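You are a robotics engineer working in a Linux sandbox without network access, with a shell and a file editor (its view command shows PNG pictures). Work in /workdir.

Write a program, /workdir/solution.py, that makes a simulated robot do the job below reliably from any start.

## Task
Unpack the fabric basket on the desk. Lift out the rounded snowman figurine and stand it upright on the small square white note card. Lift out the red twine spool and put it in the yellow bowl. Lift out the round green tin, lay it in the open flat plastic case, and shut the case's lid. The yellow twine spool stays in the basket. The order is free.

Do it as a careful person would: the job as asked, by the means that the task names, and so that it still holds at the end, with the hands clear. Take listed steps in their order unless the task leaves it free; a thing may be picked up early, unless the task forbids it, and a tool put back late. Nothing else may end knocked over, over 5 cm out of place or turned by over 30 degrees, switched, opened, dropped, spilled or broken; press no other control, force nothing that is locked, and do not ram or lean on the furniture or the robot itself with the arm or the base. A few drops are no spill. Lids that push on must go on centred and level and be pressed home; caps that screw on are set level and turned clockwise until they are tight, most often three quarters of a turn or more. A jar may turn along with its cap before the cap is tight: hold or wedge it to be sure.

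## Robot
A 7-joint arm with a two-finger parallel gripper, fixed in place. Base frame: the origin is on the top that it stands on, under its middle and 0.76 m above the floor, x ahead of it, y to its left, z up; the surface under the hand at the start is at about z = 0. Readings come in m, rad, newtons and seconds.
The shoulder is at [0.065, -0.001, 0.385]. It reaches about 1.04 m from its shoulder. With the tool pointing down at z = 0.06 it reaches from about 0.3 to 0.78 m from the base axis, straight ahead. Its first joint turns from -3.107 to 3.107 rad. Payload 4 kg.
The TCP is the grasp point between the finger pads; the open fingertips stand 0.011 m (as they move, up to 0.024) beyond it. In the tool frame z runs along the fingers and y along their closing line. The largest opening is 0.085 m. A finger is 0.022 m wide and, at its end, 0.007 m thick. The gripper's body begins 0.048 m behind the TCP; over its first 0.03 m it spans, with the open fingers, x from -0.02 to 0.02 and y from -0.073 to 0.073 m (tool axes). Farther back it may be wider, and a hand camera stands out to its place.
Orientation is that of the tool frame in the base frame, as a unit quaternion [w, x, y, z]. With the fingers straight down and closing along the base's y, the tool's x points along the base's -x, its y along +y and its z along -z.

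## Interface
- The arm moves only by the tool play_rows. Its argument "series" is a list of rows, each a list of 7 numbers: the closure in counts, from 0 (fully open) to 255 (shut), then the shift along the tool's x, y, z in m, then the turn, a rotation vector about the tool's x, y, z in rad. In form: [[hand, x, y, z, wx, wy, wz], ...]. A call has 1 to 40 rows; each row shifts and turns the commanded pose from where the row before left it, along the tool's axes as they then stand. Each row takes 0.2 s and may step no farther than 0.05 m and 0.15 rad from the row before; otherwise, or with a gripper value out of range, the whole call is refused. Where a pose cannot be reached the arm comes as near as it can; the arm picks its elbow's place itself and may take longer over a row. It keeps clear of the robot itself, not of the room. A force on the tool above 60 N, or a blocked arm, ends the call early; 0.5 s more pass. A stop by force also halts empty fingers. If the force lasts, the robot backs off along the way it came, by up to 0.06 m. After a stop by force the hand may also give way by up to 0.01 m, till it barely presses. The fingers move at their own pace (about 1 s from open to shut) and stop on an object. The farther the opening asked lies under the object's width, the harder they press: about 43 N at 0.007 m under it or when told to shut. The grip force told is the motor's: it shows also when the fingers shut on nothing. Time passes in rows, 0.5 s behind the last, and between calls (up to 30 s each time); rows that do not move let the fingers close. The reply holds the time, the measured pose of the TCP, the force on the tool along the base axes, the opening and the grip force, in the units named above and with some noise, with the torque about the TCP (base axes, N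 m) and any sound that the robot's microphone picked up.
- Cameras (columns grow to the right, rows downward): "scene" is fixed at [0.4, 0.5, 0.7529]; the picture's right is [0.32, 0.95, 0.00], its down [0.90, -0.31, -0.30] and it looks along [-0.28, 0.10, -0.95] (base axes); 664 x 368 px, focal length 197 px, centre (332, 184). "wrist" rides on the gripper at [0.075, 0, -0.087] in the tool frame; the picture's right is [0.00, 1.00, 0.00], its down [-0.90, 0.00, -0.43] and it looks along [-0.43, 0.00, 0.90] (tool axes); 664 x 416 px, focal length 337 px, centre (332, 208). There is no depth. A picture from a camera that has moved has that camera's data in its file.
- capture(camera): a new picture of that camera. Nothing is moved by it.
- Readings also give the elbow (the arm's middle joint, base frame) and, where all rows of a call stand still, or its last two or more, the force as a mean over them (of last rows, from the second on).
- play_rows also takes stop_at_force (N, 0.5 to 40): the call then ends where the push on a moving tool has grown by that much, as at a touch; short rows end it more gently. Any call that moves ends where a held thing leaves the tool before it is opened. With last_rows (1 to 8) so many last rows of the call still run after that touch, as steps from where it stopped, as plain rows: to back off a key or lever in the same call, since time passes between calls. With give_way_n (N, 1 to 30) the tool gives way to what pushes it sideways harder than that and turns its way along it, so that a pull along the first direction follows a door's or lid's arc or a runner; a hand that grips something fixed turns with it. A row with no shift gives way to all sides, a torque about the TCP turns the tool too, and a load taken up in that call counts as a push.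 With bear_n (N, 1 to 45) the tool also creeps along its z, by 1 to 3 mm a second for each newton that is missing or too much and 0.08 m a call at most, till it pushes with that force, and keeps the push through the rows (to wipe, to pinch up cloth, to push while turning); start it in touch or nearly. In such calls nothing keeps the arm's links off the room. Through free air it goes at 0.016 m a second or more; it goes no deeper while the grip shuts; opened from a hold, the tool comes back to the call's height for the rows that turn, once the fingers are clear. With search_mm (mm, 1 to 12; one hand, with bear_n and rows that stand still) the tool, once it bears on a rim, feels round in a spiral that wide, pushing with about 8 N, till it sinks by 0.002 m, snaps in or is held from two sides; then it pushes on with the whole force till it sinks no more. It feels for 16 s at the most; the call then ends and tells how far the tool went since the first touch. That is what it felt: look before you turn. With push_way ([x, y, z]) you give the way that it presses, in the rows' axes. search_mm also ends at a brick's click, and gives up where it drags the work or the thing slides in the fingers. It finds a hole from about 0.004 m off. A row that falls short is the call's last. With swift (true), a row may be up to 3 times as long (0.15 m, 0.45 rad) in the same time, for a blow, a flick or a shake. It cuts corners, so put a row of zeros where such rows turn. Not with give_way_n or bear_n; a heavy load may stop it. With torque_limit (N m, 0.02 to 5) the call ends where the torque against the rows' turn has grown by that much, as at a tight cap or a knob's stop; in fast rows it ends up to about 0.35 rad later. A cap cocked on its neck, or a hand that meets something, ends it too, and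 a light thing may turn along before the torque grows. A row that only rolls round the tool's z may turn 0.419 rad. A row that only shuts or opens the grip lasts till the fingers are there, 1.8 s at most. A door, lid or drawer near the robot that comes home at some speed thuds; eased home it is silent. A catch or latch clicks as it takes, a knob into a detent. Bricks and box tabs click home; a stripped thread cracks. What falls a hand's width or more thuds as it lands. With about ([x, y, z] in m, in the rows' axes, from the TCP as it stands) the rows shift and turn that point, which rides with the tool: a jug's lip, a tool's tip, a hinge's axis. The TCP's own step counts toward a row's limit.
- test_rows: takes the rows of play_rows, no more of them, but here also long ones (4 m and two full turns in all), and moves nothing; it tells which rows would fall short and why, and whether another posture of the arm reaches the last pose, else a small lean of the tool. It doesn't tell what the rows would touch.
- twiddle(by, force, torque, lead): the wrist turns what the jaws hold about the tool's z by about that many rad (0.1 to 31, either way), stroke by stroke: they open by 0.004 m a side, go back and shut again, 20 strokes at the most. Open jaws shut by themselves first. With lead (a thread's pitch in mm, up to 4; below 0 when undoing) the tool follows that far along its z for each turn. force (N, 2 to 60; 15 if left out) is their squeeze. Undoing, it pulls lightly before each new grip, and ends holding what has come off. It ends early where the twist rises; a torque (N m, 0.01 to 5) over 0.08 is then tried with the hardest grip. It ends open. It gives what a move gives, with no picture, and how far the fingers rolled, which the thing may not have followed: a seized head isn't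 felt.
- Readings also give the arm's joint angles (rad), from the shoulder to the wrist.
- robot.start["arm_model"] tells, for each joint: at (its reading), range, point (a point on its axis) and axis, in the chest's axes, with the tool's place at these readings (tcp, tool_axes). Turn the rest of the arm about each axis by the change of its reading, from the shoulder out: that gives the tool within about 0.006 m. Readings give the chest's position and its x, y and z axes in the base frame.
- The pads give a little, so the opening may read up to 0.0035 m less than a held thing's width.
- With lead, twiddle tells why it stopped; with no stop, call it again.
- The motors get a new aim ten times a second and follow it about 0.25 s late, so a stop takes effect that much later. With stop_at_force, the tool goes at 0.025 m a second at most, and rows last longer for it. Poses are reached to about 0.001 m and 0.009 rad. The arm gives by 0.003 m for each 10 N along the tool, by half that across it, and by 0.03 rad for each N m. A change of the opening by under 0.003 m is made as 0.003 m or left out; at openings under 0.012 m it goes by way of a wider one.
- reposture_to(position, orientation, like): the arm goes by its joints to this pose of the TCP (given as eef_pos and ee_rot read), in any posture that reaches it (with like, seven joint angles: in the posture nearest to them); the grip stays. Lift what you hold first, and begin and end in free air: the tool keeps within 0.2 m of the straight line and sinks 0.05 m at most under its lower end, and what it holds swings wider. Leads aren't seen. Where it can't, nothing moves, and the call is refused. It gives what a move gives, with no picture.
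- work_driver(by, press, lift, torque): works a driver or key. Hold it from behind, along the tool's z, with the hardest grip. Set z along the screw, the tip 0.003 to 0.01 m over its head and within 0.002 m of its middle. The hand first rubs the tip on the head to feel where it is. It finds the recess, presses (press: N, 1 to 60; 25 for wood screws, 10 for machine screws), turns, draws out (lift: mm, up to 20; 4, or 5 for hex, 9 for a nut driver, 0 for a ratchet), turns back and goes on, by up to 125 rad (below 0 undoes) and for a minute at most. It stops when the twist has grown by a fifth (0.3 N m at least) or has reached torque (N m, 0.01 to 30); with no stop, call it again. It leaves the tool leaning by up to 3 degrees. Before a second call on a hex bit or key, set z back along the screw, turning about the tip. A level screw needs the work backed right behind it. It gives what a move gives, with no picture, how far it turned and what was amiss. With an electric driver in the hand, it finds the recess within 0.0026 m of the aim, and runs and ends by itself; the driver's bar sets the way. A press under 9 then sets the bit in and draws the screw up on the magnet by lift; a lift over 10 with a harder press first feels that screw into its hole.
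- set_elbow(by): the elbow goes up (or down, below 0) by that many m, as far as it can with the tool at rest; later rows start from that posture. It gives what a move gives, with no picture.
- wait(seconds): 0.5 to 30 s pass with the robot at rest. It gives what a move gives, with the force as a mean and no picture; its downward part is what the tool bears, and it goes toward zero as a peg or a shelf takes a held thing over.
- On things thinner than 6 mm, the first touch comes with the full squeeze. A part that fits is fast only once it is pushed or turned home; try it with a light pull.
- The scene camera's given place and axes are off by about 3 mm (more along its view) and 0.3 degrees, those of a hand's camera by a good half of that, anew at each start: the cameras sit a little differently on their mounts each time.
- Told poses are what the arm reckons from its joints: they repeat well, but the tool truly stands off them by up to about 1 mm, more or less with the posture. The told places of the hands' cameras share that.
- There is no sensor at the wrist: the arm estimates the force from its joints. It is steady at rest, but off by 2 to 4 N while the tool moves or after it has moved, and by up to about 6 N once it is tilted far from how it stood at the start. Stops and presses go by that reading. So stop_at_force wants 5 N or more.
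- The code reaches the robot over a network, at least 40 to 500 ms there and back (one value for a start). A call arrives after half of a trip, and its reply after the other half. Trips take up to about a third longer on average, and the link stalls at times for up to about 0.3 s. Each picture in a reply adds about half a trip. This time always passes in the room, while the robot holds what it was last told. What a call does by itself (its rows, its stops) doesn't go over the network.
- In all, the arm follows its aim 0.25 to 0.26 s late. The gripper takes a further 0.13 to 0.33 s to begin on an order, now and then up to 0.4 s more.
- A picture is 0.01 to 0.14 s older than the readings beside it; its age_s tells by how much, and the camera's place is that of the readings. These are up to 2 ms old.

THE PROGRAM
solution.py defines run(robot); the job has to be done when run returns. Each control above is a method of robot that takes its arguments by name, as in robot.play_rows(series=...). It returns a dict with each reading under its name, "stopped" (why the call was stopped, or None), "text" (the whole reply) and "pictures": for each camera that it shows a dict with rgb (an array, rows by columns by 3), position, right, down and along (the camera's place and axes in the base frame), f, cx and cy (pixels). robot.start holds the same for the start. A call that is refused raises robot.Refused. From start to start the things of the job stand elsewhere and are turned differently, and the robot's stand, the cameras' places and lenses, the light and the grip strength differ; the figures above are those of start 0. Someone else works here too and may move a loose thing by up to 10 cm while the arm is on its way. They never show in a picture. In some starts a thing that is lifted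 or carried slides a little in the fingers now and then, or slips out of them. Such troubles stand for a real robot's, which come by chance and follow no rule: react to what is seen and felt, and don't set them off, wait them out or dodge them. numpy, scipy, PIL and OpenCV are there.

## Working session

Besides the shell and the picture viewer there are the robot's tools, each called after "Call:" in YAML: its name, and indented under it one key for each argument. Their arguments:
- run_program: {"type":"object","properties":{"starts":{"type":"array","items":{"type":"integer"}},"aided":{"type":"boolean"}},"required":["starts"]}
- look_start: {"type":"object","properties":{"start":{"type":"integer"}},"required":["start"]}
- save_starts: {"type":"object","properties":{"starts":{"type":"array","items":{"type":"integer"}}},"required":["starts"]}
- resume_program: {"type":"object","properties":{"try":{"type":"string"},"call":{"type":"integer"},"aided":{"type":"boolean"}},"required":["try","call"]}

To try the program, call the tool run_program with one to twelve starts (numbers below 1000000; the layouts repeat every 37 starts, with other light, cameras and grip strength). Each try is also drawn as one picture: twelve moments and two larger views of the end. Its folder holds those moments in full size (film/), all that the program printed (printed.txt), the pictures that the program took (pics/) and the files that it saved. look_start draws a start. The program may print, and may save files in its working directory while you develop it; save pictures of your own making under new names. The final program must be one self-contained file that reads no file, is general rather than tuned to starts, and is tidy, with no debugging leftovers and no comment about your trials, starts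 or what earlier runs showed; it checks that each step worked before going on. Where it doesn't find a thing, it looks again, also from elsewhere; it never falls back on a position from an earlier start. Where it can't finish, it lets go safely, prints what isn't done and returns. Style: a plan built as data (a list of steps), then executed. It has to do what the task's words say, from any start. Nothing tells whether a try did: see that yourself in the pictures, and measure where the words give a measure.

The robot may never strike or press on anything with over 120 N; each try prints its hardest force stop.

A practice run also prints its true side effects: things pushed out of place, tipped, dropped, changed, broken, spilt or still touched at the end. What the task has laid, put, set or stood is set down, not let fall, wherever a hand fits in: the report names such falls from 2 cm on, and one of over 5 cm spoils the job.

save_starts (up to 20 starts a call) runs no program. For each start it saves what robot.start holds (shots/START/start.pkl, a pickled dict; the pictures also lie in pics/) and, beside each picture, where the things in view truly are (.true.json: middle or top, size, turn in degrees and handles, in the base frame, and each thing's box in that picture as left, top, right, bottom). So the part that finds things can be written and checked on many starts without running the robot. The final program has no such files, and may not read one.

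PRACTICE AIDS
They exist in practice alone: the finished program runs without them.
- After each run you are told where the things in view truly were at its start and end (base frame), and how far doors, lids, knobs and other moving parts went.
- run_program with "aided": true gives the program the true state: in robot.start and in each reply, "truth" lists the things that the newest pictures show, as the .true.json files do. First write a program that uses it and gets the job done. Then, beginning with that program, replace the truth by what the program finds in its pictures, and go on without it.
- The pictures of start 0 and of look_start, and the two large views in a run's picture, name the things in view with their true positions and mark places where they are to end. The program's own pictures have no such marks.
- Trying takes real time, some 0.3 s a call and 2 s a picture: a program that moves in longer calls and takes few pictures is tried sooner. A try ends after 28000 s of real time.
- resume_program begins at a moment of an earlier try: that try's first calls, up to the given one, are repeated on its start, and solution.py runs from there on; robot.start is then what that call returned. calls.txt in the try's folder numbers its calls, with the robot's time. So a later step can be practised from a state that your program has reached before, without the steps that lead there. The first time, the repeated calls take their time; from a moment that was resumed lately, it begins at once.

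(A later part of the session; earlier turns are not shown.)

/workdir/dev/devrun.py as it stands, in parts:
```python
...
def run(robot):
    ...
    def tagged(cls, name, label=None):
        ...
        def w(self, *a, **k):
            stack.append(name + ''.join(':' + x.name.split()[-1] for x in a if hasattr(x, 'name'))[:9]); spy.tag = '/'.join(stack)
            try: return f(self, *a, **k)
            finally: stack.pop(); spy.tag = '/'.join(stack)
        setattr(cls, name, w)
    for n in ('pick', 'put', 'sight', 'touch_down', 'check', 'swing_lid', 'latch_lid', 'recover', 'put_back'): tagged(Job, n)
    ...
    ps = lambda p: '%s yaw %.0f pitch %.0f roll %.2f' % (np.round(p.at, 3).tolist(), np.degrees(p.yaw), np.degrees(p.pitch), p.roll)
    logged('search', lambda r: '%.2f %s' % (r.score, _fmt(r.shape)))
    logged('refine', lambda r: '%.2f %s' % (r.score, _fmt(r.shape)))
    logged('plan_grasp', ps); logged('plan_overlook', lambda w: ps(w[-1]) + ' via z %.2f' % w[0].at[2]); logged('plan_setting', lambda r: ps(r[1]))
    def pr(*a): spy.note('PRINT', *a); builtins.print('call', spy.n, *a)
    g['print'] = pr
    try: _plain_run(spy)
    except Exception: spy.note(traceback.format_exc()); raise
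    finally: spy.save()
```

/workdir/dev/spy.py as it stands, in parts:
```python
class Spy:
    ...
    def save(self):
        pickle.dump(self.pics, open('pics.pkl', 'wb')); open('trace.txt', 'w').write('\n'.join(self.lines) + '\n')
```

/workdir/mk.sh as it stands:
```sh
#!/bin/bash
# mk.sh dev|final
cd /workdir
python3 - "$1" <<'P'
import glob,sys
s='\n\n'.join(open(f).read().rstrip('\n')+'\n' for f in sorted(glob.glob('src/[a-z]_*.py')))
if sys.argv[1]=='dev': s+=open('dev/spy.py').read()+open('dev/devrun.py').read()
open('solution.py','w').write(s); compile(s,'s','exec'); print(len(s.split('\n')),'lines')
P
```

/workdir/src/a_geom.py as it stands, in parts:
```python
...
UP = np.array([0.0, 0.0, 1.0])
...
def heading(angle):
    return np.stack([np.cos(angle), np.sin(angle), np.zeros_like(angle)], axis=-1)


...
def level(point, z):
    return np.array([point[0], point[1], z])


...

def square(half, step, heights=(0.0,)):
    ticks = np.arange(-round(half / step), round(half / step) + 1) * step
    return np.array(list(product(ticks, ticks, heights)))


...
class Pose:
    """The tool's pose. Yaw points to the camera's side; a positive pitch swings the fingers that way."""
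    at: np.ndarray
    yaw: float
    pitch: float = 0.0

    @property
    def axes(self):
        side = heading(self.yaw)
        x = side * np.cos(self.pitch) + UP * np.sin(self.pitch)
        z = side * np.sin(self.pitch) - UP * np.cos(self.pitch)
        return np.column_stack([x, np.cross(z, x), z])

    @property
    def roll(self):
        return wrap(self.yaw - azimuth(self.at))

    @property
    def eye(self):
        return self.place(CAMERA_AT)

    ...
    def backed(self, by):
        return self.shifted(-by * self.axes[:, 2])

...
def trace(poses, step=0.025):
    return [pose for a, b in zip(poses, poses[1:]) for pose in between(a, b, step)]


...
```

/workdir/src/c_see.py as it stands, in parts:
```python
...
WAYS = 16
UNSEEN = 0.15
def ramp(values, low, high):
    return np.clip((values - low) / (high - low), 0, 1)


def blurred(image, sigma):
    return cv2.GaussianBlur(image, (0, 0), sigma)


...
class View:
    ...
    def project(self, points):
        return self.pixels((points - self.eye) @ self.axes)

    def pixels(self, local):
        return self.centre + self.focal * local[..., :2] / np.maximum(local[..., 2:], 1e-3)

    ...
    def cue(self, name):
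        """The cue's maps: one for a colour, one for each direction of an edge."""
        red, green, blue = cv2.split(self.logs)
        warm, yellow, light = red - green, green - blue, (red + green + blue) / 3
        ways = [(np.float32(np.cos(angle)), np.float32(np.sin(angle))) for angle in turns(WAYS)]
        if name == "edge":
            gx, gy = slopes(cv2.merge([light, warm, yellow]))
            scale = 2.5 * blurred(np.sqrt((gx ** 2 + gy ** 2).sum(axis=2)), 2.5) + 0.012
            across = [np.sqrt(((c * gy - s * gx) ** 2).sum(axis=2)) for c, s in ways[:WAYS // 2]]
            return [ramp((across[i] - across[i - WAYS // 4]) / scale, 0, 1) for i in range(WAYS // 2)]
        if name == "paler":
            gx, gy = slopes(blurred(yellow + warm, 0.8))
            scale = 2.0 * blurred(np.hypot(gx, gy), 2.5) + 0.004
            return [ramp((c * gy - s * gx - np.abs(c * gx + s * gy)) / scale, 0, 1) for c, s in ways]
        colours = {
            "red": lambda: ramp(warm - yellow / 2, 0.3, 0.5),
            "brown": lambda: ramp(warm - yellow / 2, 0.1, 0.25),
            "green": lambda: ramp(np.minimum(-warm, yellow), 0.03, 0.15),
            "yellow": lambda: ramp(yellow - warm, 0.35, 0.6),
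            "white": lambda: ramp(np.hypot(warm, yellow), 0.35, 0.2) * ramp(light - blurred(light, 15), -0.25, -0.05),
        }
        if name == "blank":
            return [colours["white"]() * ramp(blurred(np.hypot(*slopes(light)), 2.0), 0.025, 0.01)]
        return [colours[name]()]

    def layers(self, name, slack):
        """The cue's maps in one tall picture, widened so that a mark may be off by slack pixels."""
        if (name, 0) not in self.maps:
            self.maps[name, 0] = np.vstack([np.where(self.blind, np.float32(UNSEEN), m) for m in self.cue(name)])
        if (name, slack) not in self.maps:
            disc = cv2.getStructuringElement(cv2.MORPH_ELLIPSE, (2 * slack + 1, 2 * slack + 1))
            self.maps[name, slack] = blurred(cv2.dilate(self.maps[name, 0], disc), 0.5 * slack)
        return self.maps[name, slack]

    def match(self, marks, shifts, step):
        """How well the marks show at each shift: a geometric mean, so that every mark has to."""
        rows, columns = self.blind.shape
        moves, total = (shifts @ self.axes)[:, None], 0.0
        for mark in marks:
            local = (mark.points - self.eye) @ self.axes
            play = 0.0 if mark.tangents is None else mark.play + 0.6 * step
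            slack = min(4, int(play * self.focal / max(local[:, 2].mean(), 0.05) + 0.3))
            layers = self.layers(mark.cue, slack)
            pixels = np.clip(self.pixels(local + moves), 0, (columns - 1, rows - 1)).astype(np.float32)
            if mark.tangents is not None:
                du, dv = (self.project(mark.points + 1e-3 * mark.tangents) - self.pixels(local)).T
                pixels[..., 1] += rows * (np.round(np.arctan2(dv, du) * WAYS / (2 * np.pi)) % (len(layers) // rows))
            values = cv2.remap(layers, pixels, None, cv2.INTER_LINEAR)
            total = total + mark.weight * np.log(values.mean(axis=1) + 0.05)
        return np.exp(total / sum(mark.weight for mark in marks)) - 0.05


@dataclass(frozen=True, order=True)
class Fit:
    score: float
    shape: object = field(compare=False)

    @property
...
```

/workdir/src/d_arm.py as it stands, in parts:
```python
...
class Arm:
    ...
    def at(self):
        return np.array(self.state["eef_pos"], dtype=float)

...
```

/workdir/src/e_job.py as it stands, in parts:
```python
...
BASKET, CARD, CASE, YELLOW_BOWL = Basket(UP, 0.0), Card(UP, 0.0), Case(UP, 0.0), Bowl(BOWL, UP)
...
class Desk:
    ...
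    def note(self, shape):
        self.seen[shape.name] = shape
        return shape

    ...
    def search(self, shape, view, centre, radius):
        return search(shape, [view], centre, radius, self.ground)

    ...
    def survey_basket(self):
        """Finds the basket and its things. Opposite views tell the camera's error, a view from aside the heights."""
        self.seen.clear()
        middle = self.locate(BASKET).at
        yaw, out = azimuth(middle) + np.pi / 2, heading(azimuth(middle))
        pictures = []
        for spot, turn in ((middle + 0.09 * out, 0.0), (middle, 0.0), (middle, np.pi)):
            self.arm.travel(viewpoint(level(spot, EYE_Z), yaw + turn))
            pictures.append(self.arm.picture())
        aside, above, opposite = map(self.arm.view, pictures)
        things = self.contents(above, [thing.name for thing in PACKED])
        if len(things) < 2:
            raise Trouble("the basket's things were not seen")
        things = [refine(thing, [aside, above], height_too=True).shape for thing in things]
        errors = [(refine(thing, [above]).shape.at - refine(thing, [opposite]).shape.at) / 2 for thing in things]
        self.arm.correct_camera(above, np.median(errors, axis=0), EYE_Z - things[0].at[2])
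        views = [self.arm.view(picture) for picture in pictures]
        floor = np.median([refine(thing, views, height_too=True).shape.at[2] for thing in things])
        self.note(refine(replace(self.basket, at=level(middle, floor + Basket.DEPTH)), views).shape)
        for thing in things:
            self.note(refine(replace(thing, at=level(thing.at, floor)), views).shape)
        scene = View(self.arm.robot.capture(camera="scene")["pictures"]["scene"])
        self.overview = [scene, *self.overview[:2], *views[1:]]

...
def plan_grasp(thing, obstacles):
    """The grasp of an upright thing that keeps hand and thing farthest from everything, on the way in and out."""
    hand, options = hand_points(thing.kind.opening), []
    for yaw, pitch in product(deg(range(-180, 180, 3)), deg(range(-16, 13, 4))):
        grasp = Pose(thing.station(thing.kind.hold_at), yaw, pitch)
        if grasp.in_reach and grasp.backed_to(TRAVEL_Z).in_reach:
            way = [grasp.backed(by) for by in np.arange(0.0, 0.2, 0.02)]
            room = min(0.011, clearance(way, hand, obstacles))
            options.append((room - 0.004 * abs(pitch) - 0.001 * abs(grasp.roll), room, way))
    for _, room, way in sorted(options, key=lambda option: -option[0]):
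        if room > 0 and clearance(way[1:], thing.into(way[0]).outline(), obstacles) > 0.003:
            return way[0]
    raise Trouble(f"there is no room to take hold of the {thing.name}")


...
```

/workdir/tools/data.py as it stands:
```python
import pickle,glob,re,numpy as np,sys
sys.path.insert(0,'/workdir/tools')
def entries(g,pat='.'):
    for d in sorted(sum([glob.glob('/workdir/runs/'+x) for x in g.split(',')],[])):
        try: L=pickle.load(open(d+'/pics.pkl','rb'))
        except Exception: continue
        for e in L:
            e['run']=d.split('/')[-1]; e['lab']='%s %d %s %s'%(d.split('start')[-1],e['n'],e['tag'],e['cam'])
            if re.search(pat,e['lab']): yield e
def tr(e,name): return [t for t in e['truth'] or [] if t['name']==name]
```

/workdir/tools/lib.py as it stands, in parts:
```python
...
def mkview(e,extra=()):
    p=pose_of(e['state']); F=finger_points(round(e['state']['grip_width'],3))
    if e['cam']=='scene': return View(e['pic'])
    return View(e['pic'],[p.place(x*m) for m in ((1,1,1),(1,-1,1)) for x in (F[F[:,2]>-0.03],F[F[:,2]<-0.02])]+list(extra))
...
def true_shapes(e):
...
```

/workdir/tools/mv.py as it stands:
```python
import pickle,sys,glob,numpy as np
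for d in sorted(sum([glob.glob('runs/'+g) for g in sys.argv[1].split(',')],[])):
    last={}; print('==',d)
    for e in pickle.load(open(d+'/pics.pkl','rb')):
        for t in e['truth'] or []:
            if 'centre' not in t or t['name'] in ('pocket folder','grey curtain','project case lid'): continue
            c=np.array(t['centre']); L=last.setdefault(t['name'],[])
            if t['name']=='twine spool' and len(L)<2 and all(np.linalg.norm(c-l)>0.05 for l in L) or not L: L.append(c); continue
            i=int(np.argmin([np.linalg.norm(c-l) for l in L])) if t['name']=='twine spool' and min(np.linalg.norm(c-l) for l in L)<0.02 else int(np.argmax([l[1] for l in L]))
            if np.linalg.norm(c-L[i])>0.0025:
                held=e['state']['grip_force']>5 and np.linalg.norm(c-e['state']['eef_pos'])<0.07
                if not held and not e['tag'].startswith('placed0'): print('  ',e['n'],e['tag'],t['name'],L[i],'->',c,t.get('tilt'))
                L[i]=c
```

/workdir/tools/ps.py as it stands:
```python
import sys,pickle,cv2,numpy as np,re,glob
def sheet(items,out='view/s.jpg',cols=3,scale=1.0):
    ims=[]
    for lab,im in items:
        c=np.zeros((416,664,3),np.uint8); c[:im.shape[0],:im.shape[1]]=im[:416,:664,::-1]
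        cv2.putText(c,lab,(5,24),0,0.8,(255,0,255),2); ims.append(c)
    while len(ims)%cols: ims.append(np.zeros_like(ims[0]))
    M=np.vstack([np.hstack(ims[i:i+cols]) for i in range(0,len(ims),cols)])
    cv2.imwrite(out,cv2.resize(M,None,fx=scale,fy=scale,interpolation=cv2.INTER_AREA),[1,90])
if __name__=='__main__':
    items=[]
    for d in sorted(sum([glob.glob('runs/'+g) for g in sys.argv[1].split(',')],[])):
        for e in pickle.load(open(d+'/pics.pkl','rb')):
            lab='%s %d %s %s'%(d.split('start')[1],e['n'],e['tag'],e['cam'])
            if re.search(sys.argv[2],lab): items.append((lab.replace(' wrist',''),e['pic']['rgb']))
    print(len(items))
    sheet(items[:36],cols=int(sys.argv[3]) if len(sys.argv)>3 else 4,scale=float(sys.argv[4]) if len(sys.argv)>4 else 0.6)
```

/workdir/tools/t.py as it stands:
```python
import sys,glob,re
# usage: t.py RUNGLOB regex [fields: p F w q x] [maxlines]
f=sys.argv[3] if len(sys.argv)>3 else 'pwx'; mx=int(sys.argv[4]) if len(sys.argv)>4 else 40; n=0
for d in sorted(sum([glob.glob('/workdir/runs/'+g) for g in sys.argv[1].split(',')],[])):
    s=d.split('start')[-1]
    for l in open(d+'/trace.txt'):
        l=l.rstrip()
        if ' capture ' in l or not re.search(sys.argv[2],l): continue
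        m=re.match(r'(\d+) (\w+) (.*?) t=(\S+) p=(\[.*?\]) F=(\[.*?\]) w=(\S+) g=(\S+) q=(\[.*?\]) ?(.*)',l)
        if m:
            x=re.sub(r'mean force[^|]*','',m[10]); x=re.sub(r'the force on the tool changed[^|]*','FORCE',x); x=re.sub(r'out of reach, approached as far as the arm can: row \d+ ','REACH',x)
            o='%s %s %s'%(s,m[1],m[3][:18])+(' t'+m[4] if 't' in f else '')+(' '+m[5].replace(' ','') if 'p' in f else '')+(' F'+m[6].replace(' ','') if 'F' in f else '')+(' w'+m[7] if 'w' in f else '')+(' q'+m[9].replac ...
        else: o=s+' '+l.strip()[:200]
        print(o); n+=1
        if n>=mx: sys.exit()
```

```bash
cd /workdir && cat > tools/n.py <<'E'
import sys,glob,re
# n.py RUNGLOB [from] [to] : notes with call numbers
a=int(sys.argv[2]) if len(sys.argv)>2 else 0; b=int(sys.argv[3]) if len(sys.argv)>3 else 9999
pat=sys.argv[4] if len(sys.argv)>4 else '.'
for d in sorted(sum([glob.glob('/workdir/runs/'+g) for g in sys.argv[1].split(',')],[])):
    n=0; tag=''; shown=None
    for l in open(d+'/trace.txt'):
        m=re.match(r'(\d+) (\w+) (\S*)',l)
        if m: n=int(m[1]); tag=m[3]; continue
        if a<=n<=b and re.search(pat,tag+' '+l):
            if shown!=n: print(d.split('start')[-1],n,tag); shown=n
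            print('   ',re.sub(r' cpu 0\.\d','',l.strip()[2:]).replace(', ',',')[:170])
E
python3 tools/n.py 011_start3 0 999 '^(?!.*refine)' | cut -c1-110
```

```text
3 0 
    search 0.45 basket [0.428,0.178,0.199] yaw 135.6 cpu 2.8
3 2 survey_basket/locate:basket
    search 0.60 basket [0.4325,0.1769,0.1928] yaw 136.5
    note basket [0.4325,0.1769,0.1928] yaw 136.5
3 8 survey_basket
    search 0.61 tin [0.3771,0.1766,0.0338]
    search 0.63 red spool [0.4334,0.2404,0.0338]
    search 0.61 yellow spool [0.4336,0.1058,0.0338]
    search 0.52 snowman [0.4974,0.1694,0.0338]
    note basket [0.4302,0.1761,0.1942] yaw 136.1
    note tin [0.375,0.1762,0.0352]
    note red spool [0.4315,0.2401,0.0352]
    note yellow spool [0.4309,0.1058,0.0352]
    note snowman [0.4951,0.1692,0.0352]
3 9 survey_basket
    search 0.27 case [0.2757,0.463,0.0] yaw 135.0 cpu 6.6
3 11 locate:case
    search 0.49 case [0.2859,0.4564,0.0] yaw 135.2
3 13 locate:case
    search 0.45 case [0.2859,0.4571,0.0] yaw 134.8
    note case [0.2859,0.4571,0.0] yaw 315.0 lid 80.3
    search 0.57 bowl [0.6248,0.3285,0.0]
3 15 locate:bowl
    search 0.70 bowl [0.6261,0.3281,0.0]
    note bowl [0.6261,0.3281,0.0]
    search 0.42 note card [0.6752,0.1738,0.0] yaw 80.6 cpu 17.9
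3 17 locate:card
    search 0.72 note card [0.6752,0.173,0.0] yaw 80.3 cpu 2.4
    note note card [0.6752,0.173,0.0] yaw 80.3
3 19 find_thing:snowman
    note basket [0.4306,0.1765,0.1942] yaw 136.8
    search 0.61 tin [0.3752,0.1765,0.0352]
    search 0.62 red spool [0.4315,0.2405,0.0352]
    search 0.61 yellow spool [0.4314,0.1064,0.0352]
    search 0.52 snowman [0.4949,0.1695,0.0352]
    note tin [0.3752,0.1765,0.0352]
    note red spool [0.4315,0.2405,0.0352]
    note yellow spool [0.4314,0.1064,0.0352]
    note snowman [0.4949,0.1695,0.0352]
3 20 pick:snowman
    plan_grasp [0.495,0.169,0.145] yaw 6 pitch 12 roll -0.27 cpu 7.0
3 23 pick:snowman
    note snowman [0.4947,0.1695,0.0352]
3 25 pick:snowman
    note snowman [0.4947,0.1695,0.0352]
3 30 put:card/sight:card
    plan_overlook [0.615,0.173,0.342] yaw 6 pitch 12 roll -0.20 via z 0.34 cpu 1.0
3 32 put:card/sight:card
    note note card [0.6745,0.173,0.0] yaw 80.3
    plan_setting [0.674,0.173,0.11] yaw 6 pitch 12 roll -0.17
3 35 put:card
    search 0.32 note card [0.7673,0.2885,0.0] yaw 135.6 cpu 1.1
3 37 put:card/touch_down
    note snowman [0.6756,0.1728,0.0]
3 43 check:snowman:
    note snowman [0.6745,0.173,0.0]
    search 0.37 note card [0.7555,0.2208,0.0] yaw 135.0
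3 45 find_thing:spool
    note basket [0.4302,0.1765,0.1942] yaw 136.5
    search 0.65 tin [0.3748,0.1765,0.0352]
    search 0.62 red spool [0.4313,0.24,0.0352]
    search 0.61 yellow spool [0.4311,0.106,0.0352]
    note tin [0.3748,0.1765,0.0352]
    note red spool [0.4313,0.24,0.0352]
    note yellow spool [0.4311,0.106,0.0352]
3 46 pick:spool
    plan_grasp [0.431,0.24,0.077] yaw -105 pitch -8 roll -2.41 cpu 7.8
3 49 pick:spool
    note red spool [0.4311,0.2419,0.0352]
3 51 pick:spool
    note red spool [0.4307,0.2419,0.0352]
3 56 put:bowl/sight:bowl
    plan_overlook [0.596,0.328,0.274] yaw 255 pitch -8 roll -2.39 via z 0.27 cpu 1.8
3 58 put:bowl/sight:bowl
    note bowl [0.6261,0.3285,0.0]
    plan_setting [0.626,0.328,0.05] yaw 315 pitch -8 roll -1.32
3 61 put:bowl
    search 0.48 bowl [0.6258,0.3283,0.0]
3 63 put:bowl/touch_down
    note red spool [0.6256,0.3286,0.008]
3 69 check:spool:bo
    note red spool [0.6253,0.3284,0.008]
    note bowl [0.6258,0.3285,0.0]
3 71 find_thing:tin
    note basket [0.4302,0.1765,0.1942] yaw 136.8
    search 0.65 tin [0.3748,0.1765,0.0352]
    search 0.60 yellow spool [0.4311,0.106,0.0352]
    note tin [0.3748,0.1765,0.0352]
    note yellow spool [0.4311,0.106,0.0352]
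3 72 pick:tin
    plan_grasp [0.375,0.177,0.059] yaw 6 pitch -8 roll -0.41 cpu 7.8
3 75 pick:tin
    note tin [0.3728,0.1757,0.0352]
3 77 pick:tin
    search 0.52 tin [0.4472,0.2148,0.0352]
    note tin [0.4472,0.2148,0.0352]
    PRINT trouble: the tin has moved
3 81 find_thing:tin
    note basket [0.4302,0.1761,0.1942] yaw 137.0
    search 0.59 tin [0.4489,0.2147,0.0352]
    search 0.60 yellow spool [0.4311,0.1054,0.0352]
    note tin [0.4489,0.2147,0.0352]
    note yellow spool [0.4311,0.1054,0.0352]
3 82 pick:tin
    plan_grasp [0.449,0.215,0.059] yaw -111 pitch 0 roll -2.45 cpu 8.0
3 85 pick:tin
    note tin [0.4485,0.2159,0.0352]
3 87 pick:tin
    note tin [0.4491,0.2163,0.0352]
3 92 put:case/sight:case
    plan_overlook [0.196,0.367,0.335] yaw 309 pitch 0 roll -2.12 via z 0.34 cpu 2.4
3 94 put:case/sight:case
    note case [0.2848,0.4571,0.0] yaw 314.7 lid 80.3
    plan_setting [0.293,0.449,0.04] yaw -61 pitch -0 roll -2.17
3 97 put:case
    search 0.28 case [0.2098,0.5178,0.0] yaw 50.8
3 99 put:case/touch_down
    note tin [0.2933,0.4493,0.016]
3 105 check:tin:case
    note tin [0.2926,0.449,0.016]
    note case [0.2858,0.4567,0.0] yaw 314.9 lid 80.3
3 108 locate:case
    search 0.44 case [0.2858,0.4567,0.0] yaw 134.8 cpu 1.1
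    note case [0.2862,0.4571,0.0] yaw 315.1 lid 80.4
3 113 
    note case [0.2862,0.4571,0.0] yaw 315.1 lid 4.5
3 118 
    note case [0.2862,0.4571,0.0] yaw 315.1 lid 0.0
3 120 
    PRINT the job is done
```

View /workdir/runs/011_start3/film.png

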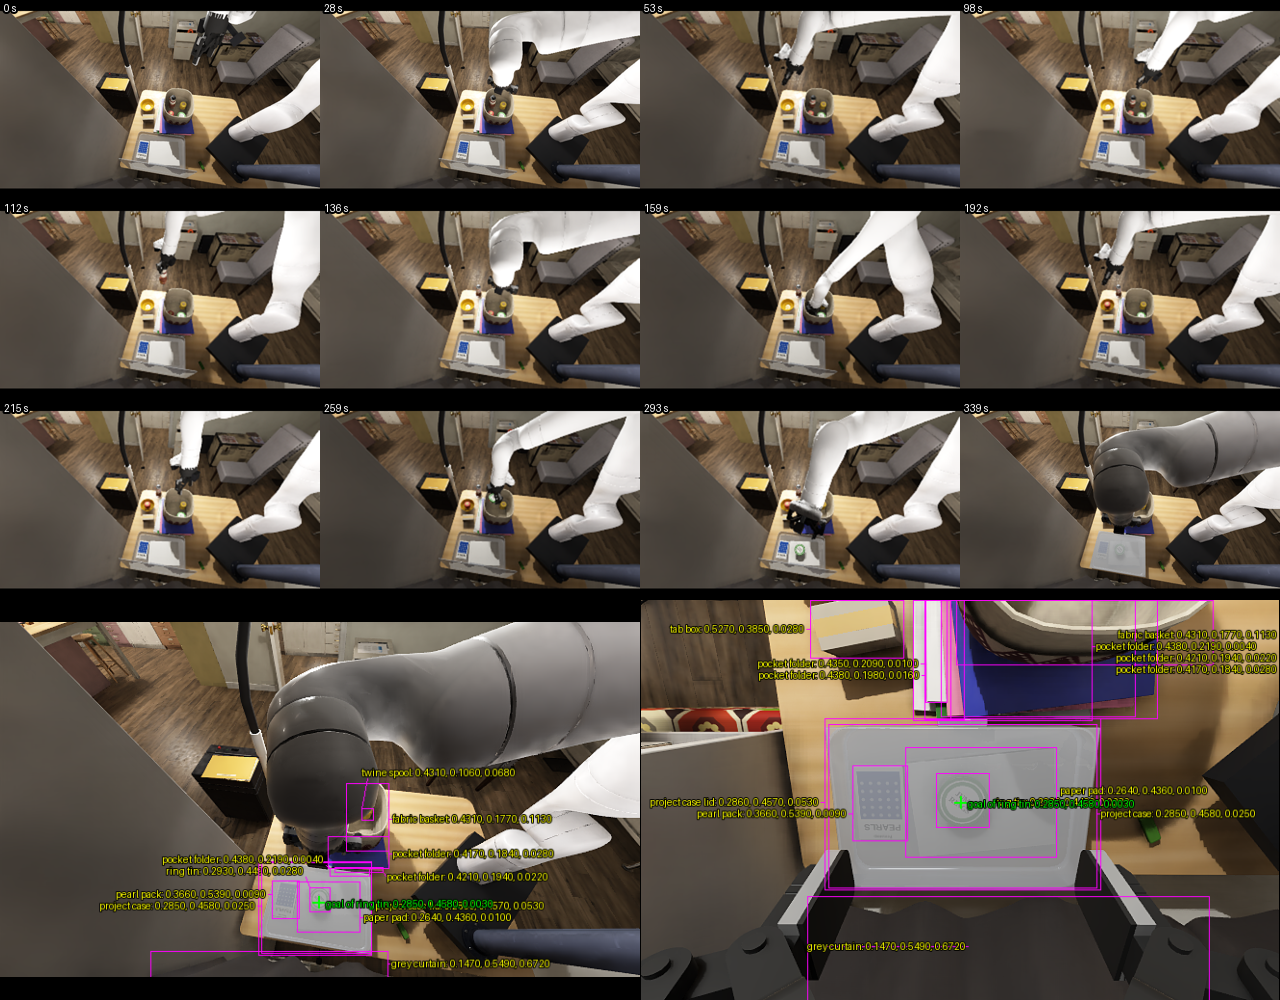

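```bash
cd /workdir && python3 tools/t.py 011_start3 '^(7[2-9]|8[0-9]) ' tpFwx 20; python3 tools/mv.py 011_start3; python3 tools/ps.py 011_start3 '^3 (32|35|43|58|61|75|77|94|97) ' 3 0.7
```

```text
3 72 pick:tin t202.2 [0.4166,0.2036,0.3592] F[-0.4,-0.8,2.4] w0.0824 
3 73 pick:tin t215.5 [0.4156,0.1815,0.3498] F[-1.0,-0.7,-0.6] w0.0824 
3 74 pick:tin t216.6 [0.3994,0.1785,0.2395] F[0.9,0.3,0.0] w0.0824 
3 76 pick:tin t222.8 [0.3808,0.1771,0.1087] F[0.1,-1.6,1.4] w0.0824 
3 78 recover t225.1 [0.4004,0.1796,0.2402] F[0.4,-1.8,0.7] w0.0824 
3 79 find_thing:tin t226.2 [0.4009,0.1792,0.3498] F[0.4,0.0,-0.6] w0.0824 
3 80 find_thing:tin t231.7 [0.4172,0.2039,0.3598] F[-0.9,-0.3,1.9] w0.0824 
3 82 pick:tin t233.3 [0.4171,0.2037,0.3596] F[-0.9,-0.3,1.9] w0.0824 
3 83 pick:tin t243.5 [0.4488,0.2145,0.3501] F[-0.9,0.6,-0.1] w0.0824 
3 84 pick:tin t244.7 [0.4486,0.2138,0.2384] F[0.3,0.2,-1.0] w0.0824 
3 86 pick:tin t250.7 [0.4488,0.2159,0.1095] F[-1.4,0.6,1.2] w0.0824 
3 88 pick:tin t253.7 [0.4489,0.2151,0.0589] F[1.6,-0.7,0.0] w0.0824 
3 89 pick:tin t255.9 [0.4485,0.215,0.0595] F[0.9,-0.2,0.2] w0.0668 
== runs/011_start3
   43 check:snowman: snowman figurine [0.674 0.174 0.144] -> [0.675 0.173 0.073] 0
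   69 check:spool:bo twine spool [0.626 0.329 0.112] -> [0.626 0.328 0.038] 0
   77 pick:tin ring tin [0.375 0.177 0.049] -> [0.449 0.215 0.049] 0
   105 check:tin:case ring tin [0.294 0.449 0.1  ] -> [0.293 0.449 0.028] 0
9
```

View /workdir/view/s.jpg

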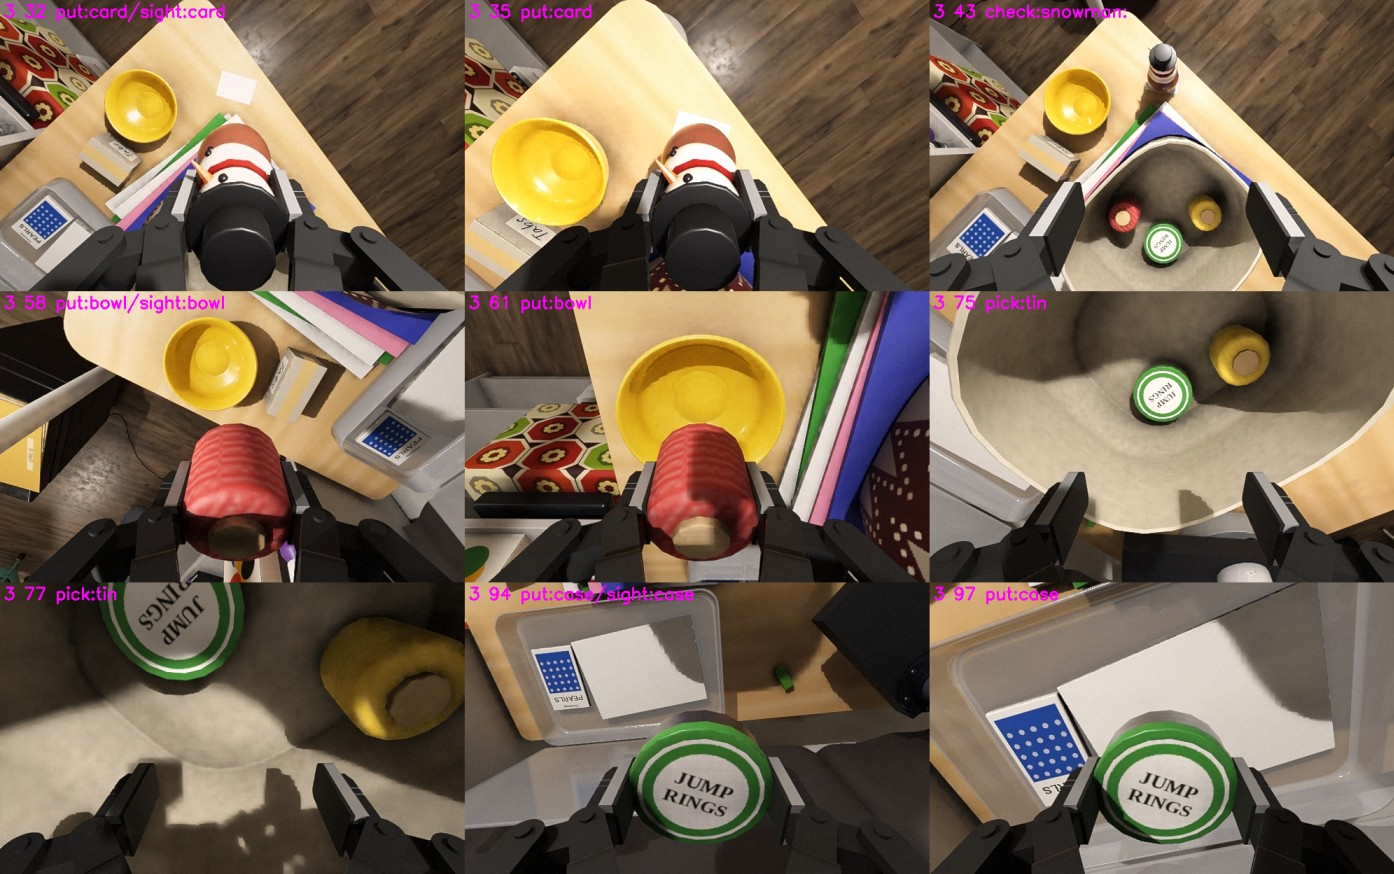

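Call:
run_program:
  starts: [74,75,80,82,84,85,86,91]
  aided: true

```text
start 74: the simulator could not run this start; take another

start 75: the program ran to its end; ended at 316 s after 110 calls; force stops 0; side effects: none; picture: runs/012_start75/film.png
truly, at the start (base frame, m): snowman figurine middle [0.495, 0.17, 0.109], turned 135.0 degrees; note card middle [0.675, 0.173, 0.0], turned 170.0 degrees; twine spool middle [0.431, 0.24, 0.068], turned 135.0 degrees; glazed bowl middle [0.63, 0.329, 0.026], turned -44.0 degrees; project case top [0.285, 0.457, 0.003], turned 45.0 degrees; project case lid middle [0.22, 0.523, 0.163], turned to 80.0 degrees (shut 0.0, open 88.0); grey curtain middle [0.147, 0.549, 0.672], its own corners [[-0.077, 0.35, 0.041], [0.343, 0.759, 0.037], [0.298, 0.735, 1.305], [-0.038, 0.399, 1.305]], 3% lying open; eraser middle [0.064, 0.29, 0.005], turned 165.0 degrees; grey curtain middle [-0.216, 0.194, 0.674], its own corners [[-0.434, 0.06, 0.045], [-0.074, 0.396, 0.038], [-0.072, 0.362, 1.304], [-0.387, 0.047, 1.305]], 3% lying open; paper pad middle [0.264, 0.436, 0.01], turned 51.0 degrees
truly, at the end (base frame, m): snowman figurine middle [0.675, 0.173, 0.073], turned 135.0 degrees; note card middle [0.675, 0.173, 0.0], turned 170.0 degrees; twine spool middle [0.63, 0.331, 0.038], turned 146.0 degrees; glazed bowl middle [0.63, 0.329, 0.026], turned -44.0 degrees; ring tin middle [0.295, 0.448, 0.028], turned 105.0 degrees; project case top [0.285, 0.458, 0.003], turned 45.0 degrees; project case lid middle [0.286, 0.457, 0.053], turned to -0.0 degrees (shut 0.0, open 88.0); project case middle [0.285, 0.458, 0.025], turned 45.0 degrees; paper pad middle [0.264, 0.436, 0.01], turned 51.0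 degrees; fabric basket middle [0.431, 0.177, 0.113], turned 135.0 degrees; pearl pack middle [0.366, 0.539, 0.009], turned 45.0 degrees; tab box middle [0.527, 0.385, 0.028], turned 55.0 degrees; pocket folder middle [0.421, 0.195, 0.022], turned 48.0 degrees; pocket folder middle [0.417, 0.184, 0.028], turned 52.0 degrees; grey curtain middle [0.147, 0.549, 0.672], its own corners [[-0.077, 0.35, 0.041], [0.343, 0.759, 0.037], [0.298, 0.735, 1.305], [-0.038, 0.399, 1.305]], 3% lying open; pocket folder middle [0.435, 0.209, 0.01], turned 50.0 degrees
truly, parts that move: project case lid turns from 0 (shut) to 88 (open) degrees: 80 at the start, -0 to 80 on the way, -0 at the end; floor lamp neck turns from -100 (shut) to 0 (open) degrees: -0 at the start, -0 to -0 on the way, -0 at the end
call 110 the job is done

start 80: the simulator could not run this start; take another

start 82: the simulator could not run this start; take another

start 84: the simulator could not run this start; take another

start 85: the program ran to its end; ended at 318 s after 107 calls; force stops 0; side effects: none; picture: runs/012_start85/film.png
truly, at the start (base frame, m): snowman figurine middle [0.354, 0.24, 0.109], turned 135.0 degrees; note card middle [0.534, 0.244, 0.0], turned 170.0 degrees; twine spool middle [0.29, 0.311, 0.068], turned 135.0 degrees; glazed bowl middle [0.474, 0.395, 0.026], turned 139.0 degrees; ring tin middle [0.233, 0.247, 0.049], turned 135.0 degrees; project case top [0.144, 0.528, 0.003], turned 45.0 degrees; project case lid middle [0.078, 0.593, 0.163], turned to 80.0 degrees (shut 0.0, open 88.0); grey curtain middle [0.006, 0.619, 0.672], its own corners [[-0.219, 0.421, 0.041], [0.202, 0.829, 0.037], [0.156, 0.805, 1.305],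 [-0.18, 0.47, 1.305]], 3% lying open
truly, at the end (base frame, m): snowman figurine middle [0.534, 0.244, 0.073], turned 135.0 degrees; note card middle [0.534, 0.244, 0.0], turned 170.0 degrees; twine spool middle [0.479, 0.39, 0.038], turned -163.0 degrees; glazed bowl middle [0.475, 0.394, 0.026], turned 139.0 degrees; ring tin middle [0.15, 0.517, 0.028], turned 105.0 degrees; project case top [0.144, 0.528, 0.003], turned 45.0 degrees; project case lid middle [0.144, 0.527, 0.053], turned to -0.0 degrees (shut 0.0, open 88.0); project case middle [0.144, 0.528, 0.025], turned 45.0 degrees; paper pad middle [0.122, 0.507, 0.01], turned 51.0 degrees; fabric basket middle [0.29, 0.247, 0.113], turned 135.0 degrees; pearl pack middle [0.225, 0.61, 0.009], turned 45.0 degrees; tab box middle [0.385, 0.456, 0.028], turned 55.0 degrees; pocket folder middle [0.279, 0.265, 0.022], turned 48.0 degrees; pocket folder middle [0.276, 0.255, 0.028], turned 52.0 degrees; grey curtain middle [0.006, 0.619, 0.672], its own corners [[-0.219, 0.421, 0.041], [0.202, 0.829, 0.037], [0.156, 0.805, 1.305], [-0.18, 0.47, 1.305]], 3% lying open; pocket folder middle [0.293, 0.279, 0.01], turned 50.0 degrees
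truly, parts that move: project case lid turns from 0 (shut) to 88 (open) degrees: 80 at the start, -0 to 80 on the way, -0 at the end
call 107 the job is done

start 86: the simulator could not run this start; take another

start 91: the simulator could not run this start; take another
```

```bash
cd /workdir; ls -d runs/012*; for d in runs/012_start{74,80,82}; do ls -la $d 2>&1 | head -12; tail -3 $d/calls.txt $d/printed.txt 2>&1 | cut -c1-200; done; free -m; df -h /workdir /tmp | cat
```

```text
runs/012_start74
runs/012_start75
runs/012_start80
runs/012_start82
runs/012_start84
runs/012_start85
runs/012_start86
runs/012_start91
total 72
drwxr-xr-x  4 agent agent  4096 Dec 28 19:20 .
drwxr-xr-x 31 agent agent  4096 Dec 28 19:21 ..
drwxr-xr-x  2 agent agent  4096 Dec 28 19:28 .link
drwxr-xr-x  2 agent agent  4096 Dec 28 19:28 pics
-rw-r--r--  1 agent agent     0 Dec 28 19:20 printed.txt
-rw-r--r--  1 agent agent 57340 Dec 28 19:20 solution.py
tail: option used in invalid context -- 3
total 72
drwxr-xr-x  4 agent agent  4096 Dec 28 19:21 .
drwxr-xr-x 31 agent agent  4096 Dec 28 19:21 ..
drwxr-xr-x  2 agent agent  4096 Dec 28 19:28 .link
drwxr-xr-x  2 agent agent  4096 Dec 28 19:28 pics
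-rw-r--r--  1 agent agent     0 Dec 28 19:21 printed.txt
-rw-r--r--  1 agent agent 57340 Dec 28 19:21 solution.py
tail: option used in invalid context -- 3
total 72
drwxr-xr-x  4 agent agent  4096 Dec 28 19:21 .
drwxr-xr-x 31 agent agent  4096 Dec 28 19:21 ..
drwxr-xr-x  2 agent agent  4096 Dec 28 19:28 .link
drwxr-xr-x  2 agent agent  4096 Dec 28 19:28 pics
-rw-r--r--  1 agent agent     0 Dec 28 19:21 printed.txt
-rw-r--r--  1 agent agent 57340 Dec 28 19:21 solution.py
tail: option used in invalid context -- 3
               total        used        free      shared  buff/cache   available
Mem:            3984         302        3724          13         163        3682
Swap:              0           0           0
Filesystem      Size  Used Avail Use% Mounted on
/dev/vda        252G  2.6G   79G   4% /
/dev/vda        252G  2.6G   79G   4% /
```

```bash
cd /workdir && for d in runs/012_* runs/011_*; do echo $d $(ls $d/pics | wc -l) $(ls -l --time-style=+%T $d/pics | awk 'NR>1{print $6}' | sort | sed -n '1p;$p' | tr '\n' ' ') $(ls $d/pics | tail -1); done; ls -l --time-style=+%T runs/012_start75/pics | awk 'NR>1{print $6,$7}' | grep png | tr '\n' ' '; echo; ls -l --time-style=+%T runs/012_start74/pics | awk 'NR>1{print $6,$7}' | grep png | tr '\n' ' '; dmesg 2>/dev/null | tail -5
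```

```text
runs/012_start74 20 00:00:00 00:00:00 020_wrist.png
runs/012_start75 66 00:00:00 00:00:00 125_wrist.png
runs/012_start80 20 00:00:00 00:00:00 019_wrist.png
runs/012_start82 18 00:00:00 00:00:00 017_wrist.png
runs/012_start84 20 00:00:00 00:00:00 021_wrist.png
runs/012_start85 66 00:00:00 00:00:00 122_wrist.png
runs/012_start86 20 00:00:00 00:00:00 019_wrist.png
runs/012_start91 20 00:00:00 00:00:00 019_wrist.png
runs/011_start3 72 00:00:00 00:00:00 132_wrist.png
00:00:00 000_scene.png 00:00:00 000_wrist.png 00:00:00 003_wrist.png 00:00:00 005_wrist.png 00:00:00 007_wrist.png 00:00:00 010_wrist.png 00:00:00 011_scene.png 00:00:00 014_wrist.png 00:00:00 016_wrist.png 00:00:00 019_wrist.png 00:00:00 022_wrist.png 00:00:00 025_wrist.png 00:00:00 030_wrist.png 00:00:00 033_wrist.png 00:00:00 039_wrist.png 00:00:00 042_wrist.png 00:00:00 046_wrist.png 00:00:00 057_wrist.png 00:00:00 059_wrist.png 00:00:00 065_wrist.png 00:00:00 068_wrist.png 00:00:00 074_wrist.png 00:00:00 076_wrist.png 00:00:00 080_wrist.png 00:00:00 090_wrist.png 00:00:00 092_wrist.png 00:00:00 098_wrist.png 00:00:00 100_wrist.png 00:00:00 106_wrist.png 00:00:00 109_wrist.png 00:00:00 112_wrist.png 00:00:00 122_wrist.png 00:00:00 125_wrist.png 
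00:00:00 000_scene.png 00:00:00 000_wrist.png 00:00:00 003_wrist.png 00:00:00 005_wrist.png 00:00:00 007_wrist.png 00:00:00 011_wrist.png 00:00:00 012_scene.png 00:00:00 015_wrist.png 00:00:00 017_wrist.png 00:00:00 020_wrist.png 
```

```bash
cd /workdir && cat > tools/mem.py <<'E'
exec(open('/workdir/tools/lib.py').read())
import resource
rss=lambda:resource.getrusage(resource.RUSAGE_SELF).ru_maxrss//1024
L=[e for e in entries('011_start3') if e['n']<10]
print(rss())
V=[mkview(e) for e in L]; ov=[V[i] for i in (6,0,1,4,5)]
b=np.array([.431,.177,.196]); g=lambda p:level(p,0)
for s in (CASE,YELLOW_BOWL,CARD):
    t=time.process_time(); f=search(s,ov,b,.4,g); print(s.name,round(f.score,3),f.shape.at.round(4),round(time.process_time()-t,1),rss())
S=true_shapes(L[4])
for n in ('snowman','tin'):
    t=time.process_time(); p=plan_grasp(S[n],[S[k] for k in S if k not in (n,'note card','case') and not (n=='tin' and k in('snowman','red spool'))]); print(np.degrees([p.yaw,p.pitch]),round(time.process_time()-t,1))
E
python3 tools/mem.py; pgrep -fa python | head
```

```text
108
case 0.262 [0.2757 0.4627 0.    ] 6.6 323
bowl 0.539 [0.6247 0.3286 0.    ] 0.5 323
note card 0.404 [0.6731 0.1736 0.    ] 11.2 581
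[ 6. 12.] 3.0
[ 6. -8.] 2.5
```

```bash
cd /workdir && python3 - <<'E'
p='src/c_see.py'; s=open(p).read()
a=s.index('    def layers(self'); b=s.index('@dataclass(frozen=True, order=True)')
s=s[:a]+'''    def layers(self, name, slack):
        """The cue's maps in one tall picture of bytes, widened so that a mark may be off by slack pixels."""
        if (name, 0) not in self.maps:
            self.maps[name, 0] = np.vstack([(255 * np.where(self.blind, UNSEEN, m)).astype(np.uint8)
                                            for m in self.cue(name)])
        if (name, slack) not in self.maps:
            disc = cv2.getStructuringElement(cv2.MORPH_ELLIPSE, (2 * slack + 1, 2 * slack + 1))
            self.maps[name, slack] = blurred(cv2.dilate(self.maps[name, 0], disc), 0.5 * slack)
        return self.maps[name, slack]

    def match(self, marks, shifts, step):
        """How well the marks show at each shift: a geometric mean, so that every mark has to."""
        rows, columns = self.blind.shape
        moves, total = (self.axes.T @ shifts.T).astype(np.float32)[..., None], 0.0
        for mark in marks:
            local = (mark.points - self.eye) @ self.axes
            play = 0.0 if mark.tangents is None else mark.play + 0.6 * step
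            slack = min(4, int(play * self.focal / max(local[:, 2].mean(), 0.05) + 0.3))
            layers = self.layers(mark.cue, slack)
            x, y, z = moves + local.T[:, None].astype(np.float32)
            scale = np.float32(self.focal) / np.maximum(z, 1e-3)
            u = np.clip(x * scale + np.float32(self.centre[0]), 0, columns - 1)
            v = np.clip(y * scale + np.float32(self.centre[1]), 0, rows - 1)
            if mark.tangents is not None:
                du, dv = (self.project(mark.points + 1e-3 * mark.tangents) - self.pixels(local)).T
                v += rows * (np.round(np.arctan2(dv, du) * WAYS / (2 * np.pi)) % (len(layers) // rows)).astype(np.float32)
            values = cv2.remap(layers, u, v, cv2.INTER_LINEAR).mean(axis=1) / 255
            total = total + mark.weight * np.log(values + 0.05)
        return np.exp(total / sum(mark.weight for mark in marks)) - 0.05


'''+s[b:]
s=s.replace('''            return [ramp((across[i] - across[i - WAYS // 4]) / scale, 0, 1) for i in range(WAYS // 2)]''','''            return (ramp((across[i] - across[i - WAYS // 4]) / scale, 0, 1) for i in range(WAYS // 2))''')
s=s.replace('''            return [ramp((c * gy - s * gx - np.abs(c * gx + s * gy)) / scale, 0, 1) for c, s in ways]''','''            return (ramp((c * gy - s * gx - np.abs(c * gx + s * gy)) / scale, 0, 1) for c, s in ways)''')
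open(p,'w').write(s)

p='src/a_geom.py'; s=open(p).read()
s=s.replace('''def square(half, step, heights=(0.0,)):
    ticks = np.arange(-round(half / step), round(half / step) + 1) * step
    return np.array(list(product(ticks, ticks, heights)))
''','''def square(half, step, heights=(0.0,)):
    ticks = np.arange(-round(half / step), round(half / step) + 1) * step
    return np.stack(np.meshgrid(ticks, ticks, heights, indexing="ij"), axis=-1).reshape(-1, 3)
''')
s=s.replace('''    @property
    def axes(self):
        side = heading(self.yaw)
        x = side * np.cos(self.pitch) + UP * np.sin(self.pitch)
        z = side * np.sin(self.pitch) - UP * np.cos(self.pitch)
        return np.column_stack([x, np.cross(z, x), z])
''','''    @property
    def axes(self):
        c, s, upright, lean = np.cos(self.yaw), np.sin(self.yaw), np.cos(self.pitch), np.sin(self.pitch)
        return np.array([[c * upright, s, c * lean], [s * upright, -c, s * lean], [lean, 0.0, -upright]])
''')
open(p,'w').write(s)

p='src/e_job.py'; s=open(p).read()
s=s.replace('way = [grasp.backed(by) for by in np.arange(0.0, 0.2, 0.02)]','way = [grasp.backed(by) for by in (0.0, 0.02, 0.045, 0.08, 0.12, 0.16)]')
s=s.replace('self.overview = [scene, *self.overview[:2], *views[1:]]','self.overview = [scene, self.overview[1], *views[1:]]')
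open(p,'w').write(s)
p='dev/devrun.py'; s=open(p).read()
s=s.replace("finally: spy.save()","finally:\n        import resource; spy.note('rss', resource.getrusage(resource.RUSAGE_SELF).ru_maxrss // 1024, 'cpu total', round(time.process_time())); spy.save()")
open(p,'w').write(s)
E
sed -i 's/(6,0,1,4,5)/(6,1,4,5)/' tools/mem.py; python3 tools/mem.py; OMP_NUM_THREADS=1 OPENBLAS_NUM_THREADS=1 python3 tools/mem.py
```

```text
108
case 0.221 [0.2821 0.4574 0.    ] 3.4 158
bowl 0.536 [0.6248 0.3286 0.    ] 0.3 164
note card 0.405 [0.6733 0.1736 0.    ] 4.5 209
[ 6. 12.] 1.3
[ 6. -8.] 1.0
108
case 0.221 [0.2821 0.4574 0.    ] 3.3 160
bowl 0.536 [0.6248 0.3286 0.    ] 0.3 165
note card 0.405 [0.6733 0.1736 0.    ] 4.5 211
[ 6. 12.] 1.2
[ 6. -8.] 0.9
```

```bash
cd /workdir && ./mk.sh dev && rm -rf runs/012_start{74,80,82,84,86,91}
```

```text
1312 lines
```

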